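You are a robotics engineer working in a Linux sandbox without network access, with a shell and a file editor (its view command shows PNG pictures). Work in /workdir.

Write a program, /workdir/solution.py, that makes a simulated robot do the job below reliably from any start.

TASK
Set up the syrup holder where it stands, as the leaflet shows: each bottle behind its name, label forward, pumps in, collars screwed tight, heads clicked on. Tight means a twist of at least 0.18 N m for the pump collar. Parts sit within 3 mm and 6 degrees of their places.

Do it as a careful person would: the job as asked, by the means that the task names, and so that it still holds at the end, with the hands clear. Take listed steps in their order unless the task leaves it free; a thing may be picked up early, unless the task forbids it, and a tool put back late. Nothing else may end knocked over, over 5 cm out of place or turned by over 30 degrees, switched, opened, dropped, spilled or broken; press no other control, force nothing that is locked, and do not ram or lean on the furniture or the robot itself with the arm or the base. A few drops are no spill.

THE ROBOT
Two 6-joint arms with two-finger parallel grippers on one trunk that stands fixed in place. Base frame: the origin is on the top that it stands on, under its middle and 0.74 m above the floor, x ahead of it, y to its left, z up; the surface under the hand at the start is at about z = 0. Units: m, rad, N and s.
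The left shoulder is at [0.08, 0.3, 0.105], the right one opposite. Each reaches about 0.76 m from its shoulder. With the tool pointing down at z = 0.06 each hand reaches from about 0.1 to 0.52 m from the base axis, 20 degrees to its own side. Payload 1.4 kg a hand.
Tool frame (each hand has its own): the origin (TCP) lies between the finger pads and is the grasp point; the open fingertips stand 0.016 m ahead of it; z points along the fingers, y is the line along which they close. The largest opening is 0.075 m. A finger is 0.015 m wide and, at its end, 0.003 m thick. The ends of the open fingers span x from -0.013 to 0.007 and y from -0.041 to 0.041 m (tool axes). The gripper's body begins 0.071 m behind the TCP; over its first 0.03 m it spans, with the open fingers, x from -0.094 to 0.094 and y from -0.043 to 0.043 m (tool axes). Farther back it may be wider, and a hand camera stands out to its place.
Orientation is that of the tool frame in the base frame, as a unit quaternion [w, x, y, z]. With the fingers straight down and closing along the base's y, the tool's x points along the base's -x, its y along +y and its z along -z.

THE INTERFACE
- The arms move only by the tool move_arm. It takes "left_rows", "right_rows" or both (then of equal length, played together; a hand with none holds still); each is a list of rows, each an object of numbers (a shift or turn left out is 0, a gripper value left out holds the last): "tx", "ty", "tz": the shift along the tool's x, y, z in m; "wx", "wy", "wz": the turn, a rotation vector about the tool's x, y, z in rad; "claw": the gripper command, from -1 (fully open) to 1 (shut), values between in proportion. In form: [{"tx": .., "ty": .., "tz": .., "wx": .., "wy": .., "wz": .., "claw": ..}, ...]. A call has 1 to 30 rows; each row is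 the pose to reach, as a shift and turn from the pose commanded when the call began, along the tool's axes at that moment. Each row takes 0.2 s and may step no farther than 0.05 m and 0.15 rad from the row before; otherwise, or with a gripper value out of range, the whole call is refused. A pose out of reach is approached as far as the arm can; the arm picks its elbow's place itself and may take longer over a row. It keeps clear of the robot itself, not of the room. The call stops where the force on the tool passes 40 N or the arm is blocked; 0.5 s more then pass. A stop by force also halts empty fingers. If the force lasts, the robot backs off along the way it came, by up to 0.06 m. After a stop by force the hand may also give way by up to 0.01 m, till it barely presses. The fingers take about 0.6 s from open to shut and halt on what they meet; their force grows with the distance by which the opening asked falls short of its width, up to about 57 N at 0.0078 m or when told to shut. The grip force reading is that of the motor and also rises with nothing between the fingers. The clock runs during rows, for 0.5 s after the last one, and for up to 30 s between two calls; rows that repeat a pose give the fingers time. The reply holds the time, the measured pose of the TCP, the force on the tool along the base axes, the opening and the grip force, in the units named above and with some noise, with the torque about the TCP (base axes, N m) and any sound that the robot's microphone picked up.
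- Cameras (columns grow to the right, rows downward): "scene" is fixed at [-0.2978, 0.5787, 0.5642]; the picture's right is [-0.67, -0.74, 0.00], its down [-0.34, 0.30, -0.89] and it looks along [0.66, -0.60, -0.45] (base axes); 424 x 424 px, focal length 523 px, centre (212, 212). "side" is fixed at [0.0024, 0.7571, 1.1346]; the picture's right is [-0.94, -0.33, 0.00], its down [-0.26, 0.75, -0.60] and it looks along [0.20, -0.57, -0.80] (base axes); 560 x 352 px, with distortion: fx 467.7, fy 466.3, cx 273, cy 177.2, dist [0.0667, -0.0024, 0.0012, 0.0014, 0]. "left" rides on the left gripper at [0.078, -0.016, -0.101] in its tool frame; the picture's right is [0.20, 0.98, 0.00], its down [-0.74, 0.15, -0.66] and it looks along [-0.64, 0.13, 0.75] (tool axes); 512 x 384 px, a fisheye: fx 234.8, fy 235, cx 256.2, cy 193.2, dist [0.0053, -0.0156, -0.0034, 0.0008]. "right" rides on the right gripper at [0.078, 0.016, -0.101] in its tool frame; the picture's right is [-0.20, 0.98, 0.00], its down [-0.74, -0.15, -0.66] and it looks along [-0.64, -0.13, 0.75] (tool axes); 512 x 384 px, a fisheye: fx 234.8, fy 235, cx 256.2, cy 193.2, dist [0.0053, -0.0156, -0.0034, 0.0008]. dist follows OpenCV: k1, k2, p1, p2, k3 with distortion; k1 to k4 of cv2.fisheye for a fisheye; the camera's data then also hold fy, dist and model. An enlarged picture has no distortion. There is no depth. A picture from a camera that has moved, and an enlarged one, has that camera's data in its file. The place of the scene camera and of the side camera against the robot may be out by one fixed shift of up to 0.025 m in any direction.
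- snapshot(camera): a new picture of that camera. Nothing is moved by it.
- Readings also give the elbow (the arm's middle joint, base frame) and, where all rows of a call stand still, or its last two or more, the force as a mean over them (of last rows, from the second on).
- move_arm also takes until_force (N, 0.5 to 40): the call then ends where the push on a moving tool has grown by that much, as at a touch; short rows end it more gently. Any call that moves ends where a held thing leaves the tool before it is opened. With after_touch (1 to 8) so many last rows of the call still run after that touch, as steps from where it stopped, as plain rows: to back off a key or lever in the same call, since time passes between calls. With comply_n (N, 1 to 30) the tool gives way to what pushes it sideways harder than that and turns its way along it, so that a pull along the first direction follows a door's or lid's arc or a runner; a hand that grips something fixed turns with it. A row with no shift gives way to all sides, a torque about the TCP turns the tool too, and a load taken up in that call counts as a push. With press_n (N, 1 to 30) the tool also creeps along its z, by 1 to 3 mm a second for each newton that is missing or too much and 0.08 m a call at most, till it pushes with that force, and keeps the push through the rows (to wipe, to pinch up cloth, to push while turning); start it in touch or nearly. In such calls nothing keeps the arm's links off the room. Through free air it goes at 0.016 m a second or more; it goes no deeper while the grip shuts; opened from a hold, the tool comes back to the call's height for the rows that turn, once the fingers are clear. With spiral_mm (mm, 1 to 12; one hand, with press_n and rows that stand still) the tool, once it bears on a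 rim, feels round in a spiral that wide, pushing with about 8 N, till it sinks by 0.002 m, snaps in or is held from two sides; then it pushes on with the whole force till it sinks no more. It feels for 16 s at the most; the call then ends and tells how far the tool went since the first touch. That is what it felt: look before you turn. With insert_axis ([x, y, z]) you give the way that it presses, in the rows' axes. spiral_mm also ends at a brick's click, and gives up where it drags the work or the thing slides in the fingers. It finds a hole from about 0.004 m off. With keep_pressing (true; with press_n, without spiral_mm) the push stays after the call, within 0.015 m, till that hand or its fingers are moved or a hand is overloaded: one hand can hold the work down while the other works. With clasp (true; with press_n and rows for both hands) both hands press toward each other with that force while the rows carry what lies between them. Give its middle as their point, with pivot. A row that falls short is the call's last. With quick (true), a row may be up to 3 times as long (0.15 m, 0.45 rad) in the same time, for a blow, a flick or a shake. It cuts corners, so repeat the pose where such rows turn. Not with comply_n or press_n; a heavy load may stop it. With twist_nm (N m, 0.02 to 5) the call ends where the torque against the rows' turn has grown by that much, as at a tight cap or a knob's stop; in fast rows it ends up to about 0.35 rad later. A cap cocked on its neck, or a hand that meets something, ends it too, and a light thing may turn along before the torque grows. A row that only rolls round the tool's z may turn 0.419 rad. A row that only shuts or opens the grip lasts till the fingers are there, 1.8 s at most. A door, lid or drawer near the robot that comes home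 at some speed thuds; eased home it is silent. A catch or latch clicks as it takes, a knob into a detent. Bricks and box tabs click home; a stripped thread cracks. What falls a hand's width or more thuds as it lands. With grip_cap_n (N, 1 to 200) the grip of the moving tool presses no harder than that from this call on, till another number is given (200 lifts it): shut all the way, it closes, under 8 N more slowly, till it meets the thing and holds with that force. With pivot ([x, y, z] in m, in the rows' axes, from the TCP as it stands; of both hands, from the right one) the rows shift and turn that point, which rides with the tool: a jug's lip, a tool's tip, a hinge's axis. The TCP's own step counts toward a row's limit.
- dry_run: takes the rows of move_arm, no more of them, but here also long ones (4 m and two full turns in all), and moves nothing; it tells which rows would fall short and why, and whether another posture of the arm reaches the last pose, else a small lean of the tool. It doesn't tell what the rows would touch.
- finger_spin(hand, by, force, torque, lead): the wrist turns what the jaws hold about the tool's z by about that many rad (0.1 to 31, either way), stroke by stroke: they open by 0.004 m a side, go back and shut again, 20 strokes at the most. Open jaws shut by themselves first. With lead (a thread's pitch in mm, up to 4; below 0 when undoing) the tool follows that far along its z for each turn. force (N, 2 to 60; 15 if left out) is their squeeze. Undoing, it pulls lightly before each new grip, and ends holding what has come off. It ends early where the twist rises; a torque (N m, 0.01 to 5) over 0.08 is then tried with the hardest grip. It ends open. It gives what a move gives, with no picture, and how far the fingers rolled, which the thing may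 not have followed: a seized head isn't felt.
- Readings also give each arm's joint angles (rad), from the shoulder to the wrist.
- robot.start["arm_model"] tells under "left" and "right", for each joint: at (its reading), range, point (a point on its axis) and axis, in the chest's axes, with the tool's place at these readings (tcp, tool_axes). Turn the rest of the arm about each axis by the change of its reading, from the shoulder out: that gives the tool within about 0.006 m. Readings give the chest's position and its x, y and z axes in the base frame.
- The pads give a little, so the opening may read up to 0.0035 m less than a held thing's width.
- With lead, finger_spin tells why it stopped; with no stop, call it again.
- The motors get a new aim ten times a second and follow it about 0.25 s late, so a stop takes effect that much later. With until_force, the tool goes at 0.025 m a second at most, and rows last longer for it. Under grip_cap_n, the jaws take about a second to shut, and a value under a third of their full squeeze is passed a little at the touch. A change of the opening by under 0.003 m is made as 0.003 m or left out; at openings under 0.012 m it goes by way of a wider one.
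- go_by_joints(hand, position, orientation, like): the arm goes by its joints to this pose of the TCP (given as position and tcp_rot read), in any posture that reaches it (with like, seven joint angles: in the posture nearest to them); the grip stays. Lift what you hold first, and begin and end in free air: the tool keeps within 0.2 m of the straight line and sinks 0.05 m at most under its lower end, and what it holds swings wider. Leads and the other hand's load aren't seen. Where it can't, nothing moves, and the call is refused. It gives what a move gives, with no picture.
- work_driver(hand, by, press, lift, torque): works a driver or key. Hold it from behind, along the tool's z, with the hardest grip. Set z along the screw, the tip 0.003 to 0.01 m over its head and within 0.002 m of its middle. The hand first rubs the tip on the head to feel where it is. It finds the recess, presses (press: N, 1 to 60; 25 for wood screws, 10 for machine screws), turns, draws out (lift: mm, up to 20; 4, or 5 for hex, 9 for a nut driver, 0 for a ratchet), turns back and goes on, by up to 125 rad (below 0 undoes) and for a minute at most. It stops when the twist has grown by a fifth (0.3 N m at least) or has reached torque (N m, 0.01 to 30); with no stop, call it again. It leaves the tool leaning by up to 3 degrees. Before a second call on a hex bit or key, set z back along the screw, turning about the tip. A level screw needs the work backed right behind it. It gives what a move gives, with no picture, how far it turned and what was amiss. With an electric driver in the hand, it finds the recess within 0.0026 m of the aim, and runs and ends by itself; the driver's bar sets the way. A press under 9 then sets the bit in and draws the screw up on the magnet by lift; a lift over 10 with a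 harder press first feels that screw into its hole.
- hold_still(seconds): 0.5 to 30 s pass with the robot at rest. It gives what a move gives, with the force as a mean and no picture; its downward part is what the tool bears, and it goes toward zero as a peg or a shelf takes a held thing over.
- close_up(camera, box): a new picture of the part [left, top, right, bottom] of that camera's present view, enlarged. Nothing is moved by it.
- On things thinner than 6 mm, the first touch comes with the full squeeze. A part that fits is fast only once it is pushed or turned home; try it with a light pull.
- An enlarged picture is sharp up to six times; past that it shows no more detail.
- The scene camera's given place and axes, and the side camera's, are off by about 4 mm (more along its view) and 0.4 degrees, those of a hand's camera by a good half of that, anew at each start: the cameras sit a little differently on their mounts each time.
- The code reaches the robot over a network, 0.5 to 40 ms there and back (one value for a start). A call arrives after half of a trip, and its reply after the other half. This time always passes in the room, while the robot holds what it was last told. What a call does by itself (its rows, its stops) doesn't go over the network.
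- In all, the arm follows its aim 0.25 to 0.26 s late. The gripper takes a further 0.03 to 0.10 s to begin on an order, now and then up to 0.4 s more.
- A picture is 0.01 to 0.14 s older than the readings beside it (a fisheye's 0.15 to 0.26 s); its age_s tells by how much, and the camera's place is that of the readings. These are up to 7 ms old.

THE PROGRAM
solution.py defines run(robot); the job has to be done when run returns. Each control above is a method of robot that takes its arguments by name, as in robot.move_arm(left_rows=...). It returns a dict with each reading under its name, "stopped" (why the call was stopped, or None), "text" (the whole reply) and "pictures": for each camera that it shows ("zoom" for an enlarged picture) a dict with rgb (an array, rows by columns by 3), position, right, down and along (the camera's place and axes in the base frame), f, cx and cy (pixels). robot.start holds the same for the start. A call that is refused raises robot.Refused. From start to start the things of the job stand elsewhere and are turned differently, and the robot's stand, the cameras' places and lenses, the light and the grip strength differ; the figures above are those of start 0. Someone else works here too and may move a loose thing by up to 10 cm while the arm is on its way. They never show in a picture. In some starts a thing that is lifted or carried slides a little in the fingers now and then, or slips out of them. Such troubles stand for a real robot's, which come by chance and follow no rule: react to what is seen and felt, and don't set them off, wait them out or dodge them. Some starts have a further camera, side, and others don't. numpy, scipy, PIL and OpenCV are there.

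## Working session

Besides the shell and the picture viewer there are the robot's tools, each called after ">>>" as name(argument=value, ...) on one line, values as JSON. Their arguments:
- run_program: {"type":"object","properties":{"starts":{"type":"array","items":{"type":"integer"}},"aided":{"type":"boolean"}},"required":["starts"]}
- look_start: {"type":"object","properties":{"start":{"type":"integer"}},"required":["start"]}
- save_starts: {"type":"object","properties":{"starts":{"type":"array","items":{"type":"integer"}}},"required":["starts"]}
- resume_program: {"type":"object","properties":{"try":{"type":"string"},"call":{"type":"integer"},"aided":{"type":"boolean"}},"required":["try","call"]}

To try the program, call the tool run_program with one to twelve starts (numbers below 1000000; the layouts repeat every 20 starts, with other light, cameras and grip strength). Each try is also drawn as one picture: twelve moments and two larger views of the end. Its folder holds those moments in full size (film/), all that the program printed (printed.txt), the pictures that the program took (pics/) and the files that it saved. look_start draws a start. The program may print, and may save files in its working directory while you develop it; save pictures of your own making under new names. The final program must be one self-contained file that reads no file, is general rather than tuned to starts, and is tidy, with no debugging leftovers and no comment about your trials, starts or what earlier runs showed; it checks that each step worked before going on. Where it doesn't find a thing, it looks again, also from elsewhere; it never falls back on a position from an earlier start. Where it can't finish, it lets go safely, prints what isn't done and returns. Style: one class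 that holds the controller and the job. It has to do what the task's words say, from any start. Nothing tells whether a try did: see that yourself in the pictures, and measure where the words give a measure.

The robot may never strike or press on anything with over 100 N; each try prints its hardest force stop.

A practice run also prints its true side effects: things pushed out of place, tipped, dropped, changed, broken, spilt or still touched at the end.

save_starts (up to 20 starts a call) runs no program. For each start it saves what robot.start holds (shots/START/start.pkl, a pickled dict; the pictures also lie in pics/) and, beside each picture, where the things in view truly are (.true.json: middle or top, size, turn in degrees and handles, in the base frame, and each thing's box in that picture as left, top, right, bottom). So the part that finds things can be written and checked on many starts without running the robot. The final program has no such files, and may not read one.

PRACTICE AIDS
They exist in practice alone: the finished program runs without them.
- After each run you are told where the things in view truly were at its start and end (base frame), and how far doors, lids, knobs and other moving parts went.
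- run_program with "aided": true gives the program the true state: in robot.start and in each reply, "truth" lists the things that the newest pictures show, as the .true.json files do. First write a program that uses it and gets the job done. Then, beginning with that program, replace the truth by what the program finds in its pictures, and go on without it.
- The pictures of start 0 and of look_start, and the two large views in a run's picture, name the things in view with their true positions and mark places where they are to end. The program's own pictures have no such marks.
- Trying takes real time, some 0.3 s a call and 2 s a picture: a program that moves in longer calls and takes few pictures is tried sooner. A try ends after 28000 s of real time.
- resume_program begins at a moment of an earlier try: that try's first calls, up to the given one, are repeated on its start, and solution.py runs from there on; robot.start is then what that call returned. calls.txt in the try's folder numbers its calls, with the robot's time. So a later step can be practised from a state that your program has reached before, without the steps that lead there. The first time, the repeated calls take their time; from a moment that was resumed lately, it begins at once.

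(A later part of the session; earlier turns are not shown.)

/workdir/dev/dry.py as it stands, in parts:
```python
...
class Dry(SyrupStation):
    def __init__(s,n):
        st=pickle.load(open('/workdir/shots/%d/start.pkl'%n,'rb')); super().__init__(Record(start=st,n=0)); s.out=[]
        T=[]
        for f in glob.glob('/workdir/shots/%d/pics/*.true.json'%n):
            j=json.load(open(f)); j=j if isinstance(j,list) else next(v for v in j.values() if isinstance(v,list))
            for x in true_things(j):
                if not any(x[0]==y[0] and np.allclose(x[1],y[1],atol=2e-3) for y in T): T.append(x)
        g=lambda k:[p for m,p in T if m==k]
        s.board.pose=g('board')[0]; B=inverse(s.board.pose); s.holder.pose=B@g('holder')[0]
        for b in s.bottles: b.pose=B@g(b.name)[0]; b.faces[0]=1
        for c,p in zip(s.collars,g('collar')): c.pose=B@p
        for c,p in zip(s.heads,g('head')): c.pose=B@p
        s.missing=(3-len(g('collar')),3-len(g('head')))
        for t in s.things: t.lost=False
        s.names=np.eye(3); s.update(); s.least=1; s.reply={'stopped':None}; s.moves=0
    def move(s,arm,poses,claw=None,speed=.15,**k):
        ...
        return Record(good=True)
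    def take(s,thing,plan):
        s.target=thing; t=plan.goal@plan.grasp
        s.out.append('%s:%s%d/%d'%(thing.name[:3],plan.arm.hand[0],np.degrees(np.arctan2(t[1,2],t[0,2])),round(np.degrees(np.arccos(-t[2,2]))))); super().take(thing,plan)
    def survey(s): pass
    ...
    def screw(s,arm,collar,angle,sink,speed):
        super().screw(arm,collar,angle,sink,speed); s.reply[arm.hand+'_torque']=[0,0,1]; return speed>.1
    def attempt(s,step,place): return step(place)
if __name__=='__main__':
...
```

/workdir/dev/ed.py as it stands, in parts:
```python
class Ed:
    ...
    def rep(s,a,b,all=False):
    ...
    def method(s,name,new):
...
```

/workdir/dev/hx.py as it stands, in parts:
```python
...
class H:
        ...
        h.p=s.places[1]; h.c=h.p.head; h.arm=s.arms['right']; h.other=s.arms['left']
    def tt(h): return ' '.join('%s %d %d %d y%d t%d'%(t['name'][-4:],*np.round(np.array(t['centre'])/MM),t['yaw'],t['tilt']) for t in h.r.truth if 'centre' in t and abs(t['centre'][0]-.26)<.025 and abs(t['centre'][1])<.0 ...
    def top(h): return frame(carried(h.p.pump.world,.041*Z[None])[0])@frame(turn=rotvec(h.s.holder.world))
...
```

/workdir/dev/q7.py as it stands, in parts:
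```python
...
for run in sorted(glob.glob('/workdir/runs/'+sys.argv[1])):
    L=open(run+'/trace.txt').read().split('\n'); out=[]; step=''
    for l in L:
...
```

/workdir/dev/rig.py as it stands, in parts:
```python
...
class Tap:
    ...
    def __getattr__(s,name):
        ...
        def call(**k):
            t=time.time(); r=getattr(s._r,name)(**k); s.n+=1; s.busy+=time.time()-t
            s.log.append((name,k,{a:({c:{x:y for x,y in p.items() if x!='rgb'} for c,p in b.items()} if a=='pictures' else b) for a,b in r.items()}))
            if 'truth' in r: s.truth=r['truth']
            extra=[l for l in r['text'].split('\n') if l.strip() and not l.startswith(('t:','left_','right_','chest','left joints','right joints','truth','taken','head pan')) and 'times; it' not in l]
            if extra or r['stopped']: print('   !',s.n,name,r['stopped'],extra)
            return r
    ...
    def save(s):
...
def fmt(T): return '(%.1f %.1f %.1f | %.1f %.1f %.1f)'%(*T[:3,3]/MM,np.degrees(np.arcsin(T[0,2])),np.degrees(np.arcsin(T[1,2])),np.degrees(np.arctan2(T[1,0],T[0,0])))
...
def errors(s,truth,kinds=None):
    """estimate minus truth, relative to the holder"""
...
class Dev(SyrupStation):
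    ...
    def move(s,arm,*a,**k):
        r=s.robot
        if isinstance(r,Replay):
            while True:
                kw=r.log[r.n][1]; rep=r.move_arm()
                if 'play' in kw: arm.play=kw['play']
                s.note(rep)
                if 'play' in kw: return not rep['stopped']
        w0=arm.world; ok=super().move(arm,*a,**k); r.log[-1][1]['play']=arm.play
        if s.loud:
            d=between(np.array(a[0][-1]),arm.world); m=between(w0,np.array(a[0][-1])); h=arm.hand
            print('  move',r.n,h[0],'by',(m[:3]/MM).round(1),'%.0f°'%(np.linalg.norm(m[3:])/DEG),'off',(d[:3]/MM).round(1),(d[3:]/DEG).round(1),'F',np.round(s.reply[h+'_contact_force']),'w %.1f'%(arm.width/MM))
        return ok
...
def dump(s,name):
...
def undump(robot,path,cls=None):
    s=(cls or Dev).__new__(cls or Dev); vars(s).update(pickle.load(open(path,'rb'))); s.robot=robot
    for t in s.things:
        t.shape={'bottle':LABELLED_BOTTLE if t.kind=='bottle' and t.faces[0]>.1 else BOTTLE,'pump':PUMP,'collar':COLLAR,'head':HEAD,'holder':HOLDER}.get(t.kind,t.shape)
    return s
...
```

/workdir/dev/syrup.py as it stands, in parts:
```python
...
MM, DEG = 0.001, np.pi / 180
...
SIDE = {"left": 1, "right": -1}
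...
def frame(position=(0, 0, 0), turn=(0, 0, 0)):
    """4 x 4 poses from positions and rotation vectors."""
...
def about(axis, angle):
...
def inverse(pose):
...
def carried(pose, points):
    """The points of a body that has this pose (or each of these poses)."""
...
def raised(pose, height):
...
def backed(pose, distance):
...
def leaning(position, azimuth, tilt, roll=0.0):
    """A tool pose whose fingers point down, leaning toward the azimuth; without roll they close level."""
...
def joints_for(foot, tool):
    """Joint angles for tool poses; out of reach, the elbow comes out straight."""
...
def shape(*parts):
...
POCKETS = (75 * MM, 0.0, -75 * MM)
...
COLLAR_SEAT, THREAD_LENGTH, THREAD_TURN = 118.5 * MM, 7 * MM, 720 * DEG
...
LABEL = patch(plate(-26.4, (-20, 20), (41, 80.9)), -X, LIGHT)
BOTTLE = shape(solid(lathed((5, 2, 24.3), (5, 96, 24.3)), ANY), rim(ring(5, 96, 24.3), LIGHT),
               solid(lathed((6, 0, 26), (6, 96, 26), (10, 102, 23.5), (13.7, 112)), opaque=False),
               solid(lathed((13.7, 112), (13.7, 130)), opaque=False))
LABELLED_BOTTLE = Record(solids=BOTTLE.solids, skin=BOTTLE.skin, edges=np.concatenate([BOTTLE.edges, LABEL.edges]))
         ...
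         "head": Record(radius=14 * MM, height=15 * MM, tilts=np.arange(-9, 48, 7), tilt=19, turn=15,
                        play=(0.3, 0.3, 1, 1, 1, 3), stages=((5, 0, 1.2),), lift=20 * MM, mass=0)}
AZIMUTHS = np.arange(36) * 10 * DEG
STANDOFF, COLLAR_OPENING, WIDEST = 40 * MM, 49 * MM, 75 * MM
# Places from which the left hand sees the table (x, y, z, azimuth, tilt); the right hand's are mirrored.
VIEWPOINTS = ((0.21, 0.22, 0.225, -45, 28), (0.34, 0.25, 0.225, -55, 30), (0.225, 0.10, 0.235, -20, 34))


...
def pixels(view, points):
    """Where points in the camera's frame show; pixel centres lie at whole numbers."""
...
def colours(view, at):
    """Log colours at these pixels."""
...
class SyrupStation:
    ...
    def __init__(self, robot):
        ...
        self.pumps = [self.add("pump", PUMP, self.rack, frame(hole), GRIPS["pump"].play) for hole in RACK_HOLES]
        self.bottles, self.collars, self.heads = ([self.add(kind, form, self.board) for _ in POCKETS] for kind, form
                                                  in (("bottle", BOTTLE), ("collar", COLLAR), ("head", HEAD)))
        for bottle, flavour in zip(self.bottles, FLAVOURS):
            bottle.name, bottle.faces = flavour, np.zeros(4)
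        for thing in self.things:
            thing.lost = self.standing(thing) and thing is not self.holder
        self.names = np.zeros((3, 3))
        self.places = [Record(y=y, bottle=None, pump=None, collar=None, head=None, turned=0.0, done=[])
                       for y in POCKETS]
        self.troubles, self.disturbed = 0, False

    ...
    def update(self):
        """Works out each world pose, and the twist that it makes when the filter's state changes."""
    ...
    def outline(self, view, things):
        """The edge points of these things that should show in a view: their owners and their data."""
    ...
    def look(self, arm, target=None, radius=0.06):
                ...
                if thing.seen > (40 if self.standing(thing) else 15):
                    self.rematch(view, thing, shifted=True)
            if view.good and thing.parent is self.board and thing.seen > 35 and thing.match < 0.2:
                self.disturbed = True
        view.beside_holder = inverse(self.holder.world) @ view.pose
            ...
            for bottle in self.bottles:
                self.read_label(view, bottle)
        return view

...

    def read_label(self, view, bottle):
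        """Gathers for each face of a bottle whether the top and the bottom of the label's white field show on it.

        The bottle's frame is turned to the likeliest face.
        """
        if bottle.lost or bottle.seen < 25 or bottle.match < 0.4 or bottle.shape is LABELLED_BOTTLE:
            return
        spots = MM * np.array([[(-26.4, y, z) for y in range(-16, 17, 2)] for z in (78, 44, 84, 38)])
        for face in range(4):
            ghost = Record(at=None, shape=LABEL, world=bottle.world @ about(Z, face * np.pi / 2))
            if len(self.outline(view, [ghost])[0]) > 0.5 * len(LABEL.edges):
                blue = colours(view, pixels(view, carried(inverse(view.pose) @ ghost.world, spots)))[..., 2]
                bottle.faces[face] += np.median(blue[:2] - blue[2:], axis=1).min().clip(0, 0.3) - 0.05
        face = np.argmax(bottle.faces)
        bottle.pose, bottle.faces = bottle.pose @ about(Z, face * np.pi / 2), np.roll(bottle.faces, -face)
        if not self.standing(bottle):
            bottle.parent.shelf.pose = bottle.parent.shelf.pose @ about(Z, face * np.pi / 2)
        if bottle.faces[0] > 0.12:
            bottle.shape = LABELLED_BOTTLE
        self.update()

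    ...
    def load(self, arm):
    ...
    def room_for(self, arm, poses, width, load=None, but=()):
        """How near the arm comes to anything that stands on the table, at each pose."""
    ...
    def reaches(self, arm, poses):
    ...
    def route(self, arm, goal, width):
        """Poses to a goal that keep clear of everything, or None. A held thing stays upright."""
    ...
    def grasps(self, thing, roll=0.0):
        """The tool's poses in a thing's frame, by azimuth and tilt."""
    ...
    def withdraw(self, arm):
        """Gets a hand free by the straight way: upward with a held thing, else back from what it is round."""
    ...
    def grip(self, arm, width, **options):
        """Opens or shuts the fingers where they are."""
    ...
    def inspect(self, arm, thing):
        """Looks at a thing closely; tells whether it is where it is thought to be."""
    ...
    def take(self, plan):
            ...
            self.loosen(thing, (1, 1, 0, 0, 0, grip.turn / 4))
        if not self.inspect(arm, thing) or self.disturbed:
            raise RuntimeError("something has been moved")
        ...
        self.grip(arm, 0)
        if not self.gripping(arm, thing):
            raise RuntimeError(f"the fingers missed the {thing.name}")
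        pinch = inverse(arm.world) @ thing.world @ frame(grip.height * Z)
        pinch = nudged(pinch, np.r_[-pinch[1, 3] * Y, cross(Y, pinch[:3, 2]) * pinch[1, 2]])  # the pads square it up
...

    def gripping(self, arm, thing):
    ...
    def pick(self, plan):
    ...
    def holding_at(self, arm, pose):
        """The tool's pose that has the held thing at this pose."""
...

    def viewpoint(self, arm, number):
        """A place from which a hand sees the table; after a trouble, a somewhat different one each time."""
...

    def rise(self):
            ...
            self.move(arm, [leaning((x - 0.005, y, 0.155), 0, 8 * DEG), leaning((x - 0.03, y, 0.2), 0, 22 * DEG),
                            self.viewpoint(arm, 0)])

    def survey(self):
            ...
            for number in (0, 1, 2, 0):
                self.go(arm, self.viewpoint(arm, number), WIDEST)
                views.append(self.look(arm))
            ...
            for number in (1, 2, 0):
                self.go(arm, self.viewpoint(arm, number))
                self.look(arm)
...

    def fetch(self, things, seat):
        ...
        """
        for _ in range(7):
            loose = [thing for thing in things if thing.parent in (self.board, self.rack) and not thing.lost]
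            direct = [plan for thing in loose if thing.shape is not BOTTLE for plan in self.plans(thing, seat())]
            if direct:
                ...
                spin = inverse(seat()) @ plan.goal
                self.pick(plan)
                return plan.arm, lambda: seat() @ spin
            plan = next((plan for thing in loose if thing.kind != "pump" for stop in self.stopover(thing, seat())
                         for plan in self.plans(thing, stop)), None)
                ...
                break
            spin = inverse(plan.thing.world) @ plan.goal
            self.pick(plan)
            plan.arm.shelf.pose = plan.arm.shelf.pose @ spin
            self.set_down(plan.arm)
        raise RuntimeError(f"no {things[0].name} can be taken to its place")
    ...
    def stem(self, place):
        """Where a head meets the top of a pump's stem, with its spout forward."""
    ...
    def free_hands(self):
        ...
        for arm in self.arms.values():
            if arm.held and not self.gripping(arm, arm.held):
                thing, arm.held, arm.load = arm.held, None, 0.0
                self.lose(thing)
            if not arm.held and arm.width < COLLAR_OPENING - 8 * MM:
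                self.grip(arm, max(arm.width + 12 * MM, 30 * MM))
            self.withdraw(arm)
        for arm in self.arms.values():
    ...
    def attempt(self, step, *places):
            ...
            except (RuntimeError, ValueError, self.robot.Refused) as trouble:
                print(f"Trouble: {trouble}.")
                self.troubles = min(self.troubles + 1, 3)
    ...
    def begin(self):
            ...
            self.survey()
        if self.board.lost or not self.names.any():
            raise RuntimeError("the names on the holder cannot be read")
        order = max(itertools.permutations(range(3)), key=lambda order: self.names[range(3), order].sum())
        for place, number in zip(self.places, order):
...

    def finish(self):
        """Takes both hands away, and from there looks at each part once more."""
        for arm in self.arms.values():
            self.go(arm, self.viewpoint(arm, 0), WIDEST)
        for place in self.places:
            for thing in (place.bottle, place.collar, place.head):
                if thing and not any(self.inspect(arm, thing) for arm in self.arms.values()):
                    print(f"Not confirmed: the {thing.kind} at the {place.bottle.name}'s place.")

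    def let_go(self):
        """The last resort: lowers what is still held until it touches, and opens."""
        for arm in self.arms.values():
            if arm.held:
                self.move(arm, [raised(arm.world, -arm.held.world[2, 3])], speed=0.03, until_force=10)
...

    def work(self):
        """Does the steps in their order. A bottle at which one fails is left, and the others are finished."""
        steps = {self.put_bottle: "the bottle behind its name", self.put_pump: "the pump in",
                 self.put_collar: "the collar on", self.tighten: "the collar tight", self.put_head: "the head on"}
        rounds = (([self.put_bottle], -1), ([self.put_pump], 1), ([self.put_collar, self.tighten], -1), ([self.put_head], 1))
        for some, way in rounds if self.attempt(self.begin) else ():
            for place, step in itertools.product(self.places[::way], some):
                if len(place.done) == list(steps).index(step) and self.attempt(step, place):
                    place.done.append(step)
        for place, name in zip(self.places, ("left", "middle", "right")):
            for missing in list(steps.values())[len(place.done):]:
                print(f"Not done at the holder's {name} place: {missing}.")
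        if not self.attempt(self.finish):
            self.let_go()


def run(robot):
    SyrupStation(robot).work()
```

```bash
cd /workdir/dev; cat > e31.py <<'EOF'
from ed import Ed
e=Ed()
e.method("read_label",'''
    def read_label(self, view, bottle):
        """Gathers for each face of a bottle whether the top and the bottom of the label's white field show on it."""
        if bottle.lost or bottle.seen < 25 or bottle.match < 0.4 or bottle.shape is LABELLED_BOTTLE:
            return
        spots = MM * np.array([[(-26.4, y, z) for y in range(-16, 17, 2)] for z in (78, 44, 84, 38)])
        for face in range(4):
            ghost = Record(at=None, shape=LABEL, world=bottle.world @ about(Z, face * np.pi / 2))
            if len(self.outline(view, [ghost])[0]) > 0.5 * len(LABEL.edges):
                blue = colours(view, pixels(view, carried(inverse(view.pose) @ ghost.world, spots)))[..., 2]
                bottle.faces[face] += np.median(blue[:2] - blue[2:], axis=1).min().clip(0, 0.3) - 0.05

    def face_labels(self):
        """Turns each bottle's frame to the face on which its label is, or is likeliest to be."""
        for bottle in self.bottles:
            face = np.argmax(bottle.faces)
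            bottle.pose, bottle.faces = bottle.pose @ about(Z, face * np.pi / 2), np.roll(bottle.faces, -face)
            bottle.shape = LABELLED_BOTTLE if bottle.faces[0] > 0.12 else BOTTLE
        self.update()
''')
e.rep('''        for _ in range(7):
            loose = [''','''        for _ in range(7):
            self.face_labels()
            loose = [''')
e.rep('''            spin = inverse(plan.thing.world) @ plan.goal
            self.pick(plan)
            plan.arm.shelf.pose = plan.arm.shelf.pose @ spin
''','''            self.pick(plan)
            plan.arm.shelf = Record(parent=self.board, pose=inverse(self.board.world) @ plan.goal)
''')
e.rep("play=(0.3, 0.3, 1, 1, 1, 3)","play=(1, 1, 0.5, 0.5, 0.5, 3)")
e.rep('''        if self.board.lost or not self.names.any():
            raise RuntimeError("the names on the holder cannot be read")
''','''        if not self.names.any() or self.troubles < 3 and any(thing.lost for thing in self.things):
            raise RuntimeError("not everything has been found")
''')
e.rep("VIEWPOINTS = ((0.21, 0.22, 0.225, -45, 28), (0.34, 0.25, 0.225, -55, 30), (0.225, 0.10, 0.235, -20, 34))",
      "VIEWPOINTS = ((0.21, 0.22, 0.225, -45, 28), (0.34, 0.25, 0.225, -55, 30), (0.225, 0.10, 0.235, -20, 34))\nREST = (0.25, 0.35, 0.23, -30, 25)")
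e.rep("# Places from which the left hand sees the table (x, y, z, azimuth, tilt); the right hand's are mirrored.",
      "# Where the left hand sees the table, and where it rests (x, y, z, azimuth, tilt); the right hand's are mirrored.")
e.method("viewpoint",'''
    def near(self, arm, viewpoint):
        """A free pose near a viewpoint; after a trouble, a somewhat different one each time."""
        strays = self.random.uniform((-0.04, -0.02, 0, -15, -4), (0.03, 0.08, 0.05, 15, 8), (40, 5))
        x, y, z, azimuth, tilt = (viewpoint + strays * np.linspace(0.5 * (self.troubles > 0), 1, 40)[:, None]).T
        poses = leaning(np.c_[x, SIDE[arm.hand] * y, z], SIDE[arm.hand] * azimuth * DEG, tilt * DEG)
        return poses[np.argmax(np.minimum(self.room_for(arm, poses, WIDEST), 0.025) - (self.reaches(arm, poses) < 0.03))]
''')
e.rep("                            self.viewpoint(arm, 0)])","                            self.near(arm, VIEWPOINTS[0])])")
e.rep("self.go(arm, self.viewpoint(arm, number), WIDEST)","self.go(arm, self.near(arm, VIEWPOINTS[number]), WIDEST)")
e.rep("self.go(arm, self.viewpoint(arm, number))","self.go(arm, self.near(arm, VIEWPOINTS[number]))")
e.rep("if not self.inspect(arm, thing) or self.disturbed:","if not self.inspect(arm, thing) or self.disturbed and not self.troubles:")
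e.rep('''        if not self.gripping(arm, thing):
            raise RuntimeError(f"the {thing.name} slipped out")
        if not self.inspect''','''        if arm.width < EMPTY:
            raise RuntimeError(f"the {thing.name} slipped out")
        if not self.inspect''')
e.rep('''        if not self.gripping(arm, thing):
            raise RuntimeError(f"the {thing.name} slipped out")
        self.loosen''','''        if arm.width < EMPTY:
            raise RuntimeError(f"the {thing.name} slipped out")
        self.loosen''')
e.rep("STANDOFF, COLLAR_OPENING, WIDEST = 40 * MM, 49 * MM, 75 * MM","STANDOFF = 40 * MM\nEMPTY, COLLAR_OPENING, WIDEST = 3 * MM, 49 * MM, 75 * MM  # openings of the fingers")
e.rep('''            if arm.held and not self.gripping(arm, arm.held):
''','''            if arm.held and arm.width < EMPTY:
''')
e.rep('''            if not arm.held and arm.width < COLLAR_OPENING - 8 * MM:
                self.grip(arm, max(arm.width + 12 * MM, 30 * MM))
''','''            if not arm.held and arm.width > EMPTY and self.reply[arm.hand + "_grip_force"] > 10:
                self.grip(arm, arm.width + 14 * MM)
''')
e.rep("turned=0.0, done=[])\n                       for y in POCKETS]","turned=0.0, done=0) for y in POCKETS]")
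e.method("finish",'''
    def finish(self):
        """Looks at the parts once more, and takes both hands away."""
        for arm in self.arms.values():
            self.go(arm, self.near(arm, VIEWPOINTS[0]), WIDEST)
            self.look(arm)
        for place in self.places:
            for thing in (place.bottle, place.collar, place.head):
                if thing and not any(self.inspect(arm, thing) for arm in self.arms.values()):
                    print(f"Not confirmed by the last look: the {thing.kind} at the {place.bottle.name}'s place.")
        for arm in self.arms.values():
            self.go(arm, self.near(arm, REST))
''')
e.method("work",'''
    def work(self):
        """Does the steps in their order. A bottle at which one fails is left, and the others are finished."""
        steps = (self.put_bottle, self.put_pump, self.put_collar, self.tighten, self.put_head)
        names = ("bottle behind its name", "pump in", "collar on", "collar tight", "head clicked on")
        if self.attempt(self.begin):
            for numbers, way in (((0,), -1), ((1,), 1), ((2, 3), -1), ((4,), 1)):
                for place, number in itertools.product(self.places[::way], numbers):
                    if place.done == number and self.attempt(steps[number], place):
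                        place.done += 1
        for place, side in zip(self.places, ("left", "middle", "right")):
            if names[place.done:]:
                print(f"Not done at the holder's {side} place: {', '.join(names[place.done:])}.")
        if not self.attempt(self.finish):
            self.let_go()

''')
e.s=e.s.replace("            self.let_go()\n\ndef run","            self.let_go()\n\n\ndef run")
e.save()
EOF
python e31.py; tail -22 syrup.py | head -8
cat > full.py <<'EOF'
from rig import *
import contextlib
def brief(truth): return '; '.join('%s %d %d %d y%d t%d'%(t['name'].replace('syrup ','').replace('pump ','').replace(' bottle','')[:4],*np.round(np.array(t['centre'])/MM),t['yaw'],t['tilt']) for t in truth or [] if 'tilt' in t and any(k in t['name'] for k in('bottle','pump','holder','board')))
class Full(Dev):
    loud=True; base=0; notes=()
    def attempt(s,step,*place):
        print('#### %s y=%d call %d t=%.0f'%(step.__name__,place[0].y/MM if place else 0,s.robot.n,s.reply['t']),flush=True)
        dump(s,'s%03d.pkl'%s.robot.n)
        out=super().attempt(step,*place)
        if s.robot.truth: print('  truth',brief(s.robot.truth)); print('  err',errors(s,s.robot.truth))
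        if step.__name__=='tighten': print('  tight',out,round(place[0].turned/DEG),fmt(place[0].collar.pose))
        if not out: s.notes+=('GAVE UP %s'%step.__name__,)
        return out
    def free_hands(s):
        print('  RECOVER call',s.robot.n); dump(s,'r%03d.pkl'%s.robot.n)
        if s.robot.truth: print('  truth',brief(s.robot.truth))
        if not s.troubles: s.notes+=('%d:disturbed'%s.robot.n,)
        super().free_hands()
    def look(s,*a,**k):
        d=s.disturbed; v=super().look(*a,**k)
        if s.disturbed and not d: print('  DISTURBED',s.robot.n)
        return v
    def take(s,plan):
        thing=plan.thing; s.focus=[thing]; t=plan.goal@plan.grasp; u=thing.world@plan.grasp
        print('  take',thing.name,fmt(thing.world),plan.arm.hand,*['%d/%d'%(np.degrees(np.arctan2(t[1,2],t[0,2])),round(np.degrees(np.arccos(-t[2,2])))) for t in (u,t)],'to',fmt(plan.goal))
        super().take(plan)
    def press(s,arm,force):
        super().press(arm,force); print('  press',s.robot.n,force,np.round(s.reply[arm.hand+'_contact_force']))
    def sight(s,*a,**k):
        o=super().sight(*a,**k); print('  off',(o/MM).round(1)); return o
    def screw(s,arm,collar,angle,*a):
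        o=super().screw(arm,collar,angle,*a); print('  screw %d torque %.2f'%(angle/DEG,s.reply[arm.hand+'_torque'][2])); return o
def go(robot,prep=None):
    r=Tap(robot); verdict='end'; s=None
    def say(text):
        print(text); s.notes+=('%d:%s'%(r.n,text.replace('Trouble: ','')[:70]),)
        if text.startswith('Trouble'): traceback.print_exc(limit=-5,file=sys.stdout)
    syrup.print=say
    with open('trace.txt','w') as f, contextlib.redirect_stdout(f):
        s=Full(r) if prep is None else prep(r)
        try: s.work()
        except Exception as x: traceback.print_exc(file=f); verdict='CRASH %r'%x
        dump(s,'end.pkl'); r.save()
    print(verdict,'calls',r.n,'min %.0f'%((time.time()-r.t0)/60),*s.notes[:12])
EOF
python - <<'EOF'
from ed import Ed
e=Ed('/workdir/dev/dry.py')
e.rep("def take(s,thing,plan):\n        s.target=thing;","def take(s,plan):\n        thing=plan.thing; s.target=thing;")
e.rep("super().take(thing,plan)","super().take(plan)")
e.rep("    def attempt(s,step,place): return step(place)","    def attempt(s,step,*place): step(*place); return True\n    def press(s,arm,f): pass")
e.rep("s.reply[arm.hand+'_torque']=[0,0,1]; return speed>.1","return speed>.1 or angle<5*DEG")
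e.rep("s.names=np.eye(3);","s.names=np.eye(3); s.troubles=0;")
e.save()
e=Ed('/workdir/dev/rig.py')
e.rep("LABELLED_BOTTLE if t.kind=='bottle' and t.faces[0]>.1 else BOTTLE","LABELLED_BOTTLE if t.kind=='bottle' and len(t.shape.edges)>len(BOTTLE.edges) else BOTTLE")
e.rep("'times; it' not in l]","'times; it' not in l and 'stops so far' not in l]")
e.save()
EOF
export OMP_NUM_THREADS=1 OPENBLAS_NUM_THREADS=1; (timeout 560 python dry.py "[0,1,2,3,4,5]" > /tmp/d0.txt 2>&1 &); timeout 560 python dry.py "[6,7,8,9,10,11]" > /tmp/d1.txt 2>&1; cat /tmp/d0.txt /tmp/d1.txt
```

```text
            if arm.held:
                self.move(arm, [raised(arm.world, -arm.held.world[2, 3])], speed=0.03, until_force=10)
                self.release(arm, self.board, inverse(self.board.world) @ arm.held.world)

    def work(self):
        """Does the steps in their order. A bottle at which one fails is left, and the others are finished."""
        steps = (self.put_bottle, self.put_pump, self.put_collar, self.tighten, self.put_head)
        names = ("bottle behind its name", "pump in", "collar on", "collar tight", "head clicked on")
dumped /tmp/f0.pkl at call 42
0  60s min:l-40/26 car:l9/42 van:l-70/34 van:l-50/26 pum:l0/48 pum:l-70/48 pum:r40/42 col:l-39/26 Tl120 SLACK-0.05 col:l-40/26 SLACK-0.02 Tl120 SLACK-0.01 col:l-30/26 SLACK0.00 Tl120 SLACK-0.06 hea:l-10/40 FAIL the left hand found no free way
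1  73s min:l39/34 min:l-19/34 car:l-80/26 van:l-40/26 pum:l-10/48 pum:r40/42 pum:r40/42 col:l-59/26 Tr120 SLACK-0.02 col:l-40/26 SLACK-0.01 Tl130 SLACK-0.05 col:l-39/19 SLACK-0.03 Tl130 SLACK-0.05 hea:r19/47 SLACK-0.03 hea:r20/40 hea:r-11/36
2  102s min:l-40/26 car:l-40/26 van:l-40/26 pum:r40/42 pum:r40/42 pum:r40/42 col:l-40/33 Tr130 SLACK-0.03 col:l-49/26 SLACK-0.02 Tl120 SLACK-0.04 col:l-40/26 SLACK-0.00 Tl130 SLACK-0.07 hea:r20/40 SLACK-0.05 hea:r-1/36 hea:r-29/9 hea:l-30/40 SLACK0.01
3  67s min:l-40/26 car:l-50/34 van:l-40/26 pum:r40/42 pum:r40/42 pum:r40/42 col:l-40/33 Tr130 SLACK-0.03 col:l-49/26 SLACK-0.02 Tl120 SLACK-0.04 col:l-40/26 SLACK-0.02 Tl130 SLACK-0.07 hea:r20/40 SLACK-0.06 hea:r20/33 hea:r0/40
4  66s min:l-120/42 car:l-19/26 van:l-40/26 pum:r40/42 pum:r40/42 pum:r40/42 col:l-40/33 Tr130 SLACK-0.03 col:l-49/26 SLACK-0.02 Tl120 SLACK-0.04 col:l-40/26 SLACK-0.03 Tl130 SLACK-0.07 hea:r20/40 SLACK-0.05 hea:r20/33 hea:r9/47 SLACK0.01
5  82s min:l-40/26 car:l-40/26 van:l0/42 pum:r40/42 pum:r40/42 pum:r40/42 col:l-40/33 Tr130 SLACK-0.03 col:l-49/26 SLACK-0.02 Tl120 SLACK-0.04 col:l-40/26 SLACK-0.01 Tl130 SLACK-0.07 hea:r20/40 SLACK-0.05 hea:r-7/42 hea:r-17/42 hea:r0/47 SLACK0.01
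6  51s min:l-40/26 car:r119/42 van:l-40/26 pum:r40/42 pum:r40/42 pum:r40/42 col:l-40/33 Tr130 SLACK-0.03 col:l-49/26 SLACK-0.02 Tl120 SLACK-0.04 col:l-40/26 SLACK-0.03 Tl130 SLACK-0.07 hea:r20/40 SLACK-0.06 hea:r20/33 hea:r2/42
7  70s min:l-40/26 car:l-40/26 van:l-40/26 pum:r40/42 pum:r40/42 pum:r40/42 col:l-39/33 Tr130 SLACK-0.03 col:l-49/26 SLACK-0.02 Tl120 SLACK-0.04 col:l-40/26 SLACK-0.01 Tl130 SLACK-0.07 hea:r20/40 SLACK-0.05 hea:r20/33 hea:r0/40 SLACK0.01
8  83s min:l-40/26 car:l0/34 car:r89/34 van:l-10/26 pum:r40/42 pum:r40/42 pum:r40/42 col:l-39/33 Tr130 SLACK-0.03 col:l-49/26 SLACK-0.02 Tl120 SLACK-0.04 col:l-40/26 SLACK-0.02 Tl130 SLACK-0.07 hea:r20/40 SLACK-0.06 hea:r29/26 hea:r0/40
9  175s min:l-50/26 min:l-100/26 car:l-40/26 van:l-30/26 pum:r59/42 pum:l-40/42 pum:r40/42 col:l-60/26 Tr110 SLACK0.01 col:l-50/26 SLACK0.01 Tl120 SLACK0.02 col:l-178/17 SLACK0.02 col:l-49/26 Tl110 SLACK-0.00 hea:r-30/19 SLACK0.00 hea:l-19/33 hea:r19/26 hea:l-30/40 hea:r52/15 hea:r47/42 SLACK0.01 SLACK0.01
10  79s min:l-40/26 car:l-40/26 van:l20/34 pum:l-10/48 pum:r40/42 pum:r40/42 col:l-60/26 Tr120 SLACK-0.02 col:l-39/26 SLACK-0.01 Tl130 SLACK-0.05 col:l-40/26 SLACK-0.05 Tl130 SLACK-0.05 hea:r19/47 SLACK-0.03 hea:r29/33 hea:r-11/36
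11  63s min:l-40/26 car:l-40/26 van:l-40/26 pum:r40/42 pum:r40/42 pum:r40/42 col:l-39/33 Tr130 SLACK-0.03 col:l-49/26 SLACK-0.02 Tl120 SLACK-0.04 col:l-40/26 SLACK-0.01 Tl130 SLACK-0.07 hea:r20/40 SLACK-0.06 hea:r20/33 hea:r0/40
```

```bash
cd /workdir/dev; python - <<'EOF'
from ed import Ed
e=Ed()
e.rep("lift=42 * MM","lift=46 * MM"); e.rep("lift=130 * MM","lift=133 * MM"); e.rep("lift=50 * MM","lift=57 * MM"); e.rep("lift=20 * MM","lift=18 * MM")
e.rep("GRIPS[arm.held.kind].lift + 6 * MM","GRIPS[arm.held.kind].lift")
e.rep("grip.lift + 0.02 * grip.mass","grip.lift + 0.01 * grip.mass")
e.rep('''            if firm and place.turned > 0.85 * THREAD_TURN:
                self.move(arm, [backed(arm.world, STANDOFF)], speed=0.06)
                if self.inspect(arm, collar) and collar.pose[2, 3] < COLLAR_SEAT + 3 * MM:
                    return
                break
            self.move(arm, frame(collar.world[:3, 3]) @ grasps[:max(1, round(turned / (10 * DEG)))][::-1])
            self.inspect(arm, collar)
''','''            self.move(arm, frame(collar.world[:3, 3]) @ grasps[:max(1, round(turned / (10 * DEG)))][::-1])
            down = self.inspect(arm, collar) and collar.pose[2, 3] < COLLAR_SEAT + 3 * MM
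            if firm and down and place.turned > 0.85 * THREAD_TURN:
                return self.withdraw(arm)
''')
e.save()
EOF
export OMP_NUM_THREADS=1 OPENBLAS_NUM_THREADS=1; (timeout 570 python dry.py "[0,12,13,14,15,2]" > /tmp/d0.txt 2>&1 &); timeout 570 python dry.py "[16,17,18,19,9]" > /tmp/d1.txt 2>&1; cat /tmp/d0.txt /tmp/d1.txt
```

```text
0  114s min:l-30/26 car:l9/42 van:l-70/34 van:l-50/26 pum:l0/48 pum:l-70/48 pum:r40/42 col:l-49/26 Tl120 col:l-40/26 Tl120 col:l-30/26 Tl120 hea:l-10/40 hea:r29/40 hea:r-1/36 SLACK0.01
12  98s min:l-50/26 car:l-40/26 van:l-40/26 pum:r49/42 pum:r40/42 pum:r40/42 col:l-40/33 Tr130 col:l-59/26 Tl120 col:l-50/26 Tl130 hea:r20/40 hea:r20/33 hea:r0/40
13  97s min:l-80/26 car:l-40/26 van:l-40/26 pum:r49/42 pum:r40/42 pum:r40/42 col:l-40/33 Tr130 col:l-59/26 Tl120 col:l-50/26 Tl130 hea:r20/40 hea:r20/33 hea:r0/40 SLACK0.01
14  139s min:l-50/26 car:l9/42 van:l-40/26 pum:r49/42 pum:r40/42 pum:r40/42 col:l-39/33 Tr130 col:l-59/26 Tl120 col:l-50/26 Tl130 hea:r20/40 hea:r-1/36 hea:r119/19 hea:r20/33 SLACK0.01
15  99s min:l-120/42 car:l-40/26 van:l-40/26 pum:r49/42 pum:r40/42 pum:r40/42 col:l-40/33 Tr130 col:l-59/26 Tl120 col:l-50/26 Tl130 hea:r20/40 hea:r20/33 hea:r0/40 SLACK0.01
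16  94s min:l-40/34 car:l-40/26 van:l-40/26 pum:r49/42 pum:r40/42 pum:r40/42 col:l-40/33 Tr130 col:l-59/26 Tl120 col:l-50/26 Tl130 hea:r20/40 hea:r20/33 hea:r0/40 SLACK0.01
17  82s min:l-50/26 car:r109/42 van:l-40/26 pum:r49/42 pum:r40/42 pum:r40/42 col:l-40/33 Tr130 col:l-59/26 Tl120 col:l-50/26 Tl130 hea:r29/40 hea:r20/33 hea:r0/40 SLACK0.01
18  88s min:l-50/26 car:l-40/26 van:l-40/26 pum:r49/42 pum:r40/42 pum:r40/42 col:l-40/33 Tr130 col:l-59/26 Tl120 col:l-50/26 Tl130 hea:r20/40 hea:r20/33 hea:r0/40
19  102s min:l-80/26 car:l-40/26 van:l-40/26 pum:r49/42 pum:r40/42 pum:r40/42 col:l-40/33 Tr130 col:l-59/26 Tl120 col:l-50/26 Tl130 hea:r20/40 hea:r20/33 hea:r0/40
```

```bash
cd /workdir/dev; export OMP_NUM_THREADS=1 OPENBLAS_NUM_THREADS=1; cat /tmp/d0.txt /tmp/d1.txt | grep "^2 \|^9 "; cat > t.py <<'EOF'
from rig import *
s=undump(Record(n=0),'/tmp/f0.pkl',SyrupStation); arm=s.arms['left']; p=s.places[0]
for h in (0,10,18,26):
    g=s.holding_at(arm,raised(s.stem(p),h*MM)); print(h,s.reaches(arm,g[None]),joints_for(arm.foot,g),s.room_for(arm,g[None],arm.width,s.load(arm)))
print(s.reaches(arm,arm.world[None]),s.room_for(arm,arm.world[None],arm.width,s.load(arm)),fmt(arm.world))
g=s.holding_at(arm,raised(s.stem(p),18*MM))
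for k in range(4):
    t=time.time(); print(s.route(arm,g,arm.width) is not None,time.time()-t)
EOF
python t.py; cat > /workdir/solution.py <<'EOF'
import sys
sys.path.insert(0,'/workdir/dev')
from full import go
def run(robot): go(robot)
EOF
cp syrup.py vers/syrup_029.py
```

```text
Traceback (most recent call last):
  File "/workdir/dev/t.py", line 4, in <module>
    g=s.holding_at(arm,raised(s.stem(p),h*MM)); print(h,s.reaches(arm,g[None]),joints_for(arm.foot,g),s.room_for(arm,g[None],arm.width,s.load(arm)))
  File "/workdir/dev/syrup.py", line 1130, in holding_at
    return pose @ inverse(arm.held.pose)
                          ^^^^^^^^^^^^^
AttributeError: 'NoneType' object has no attribute 'pose'
```

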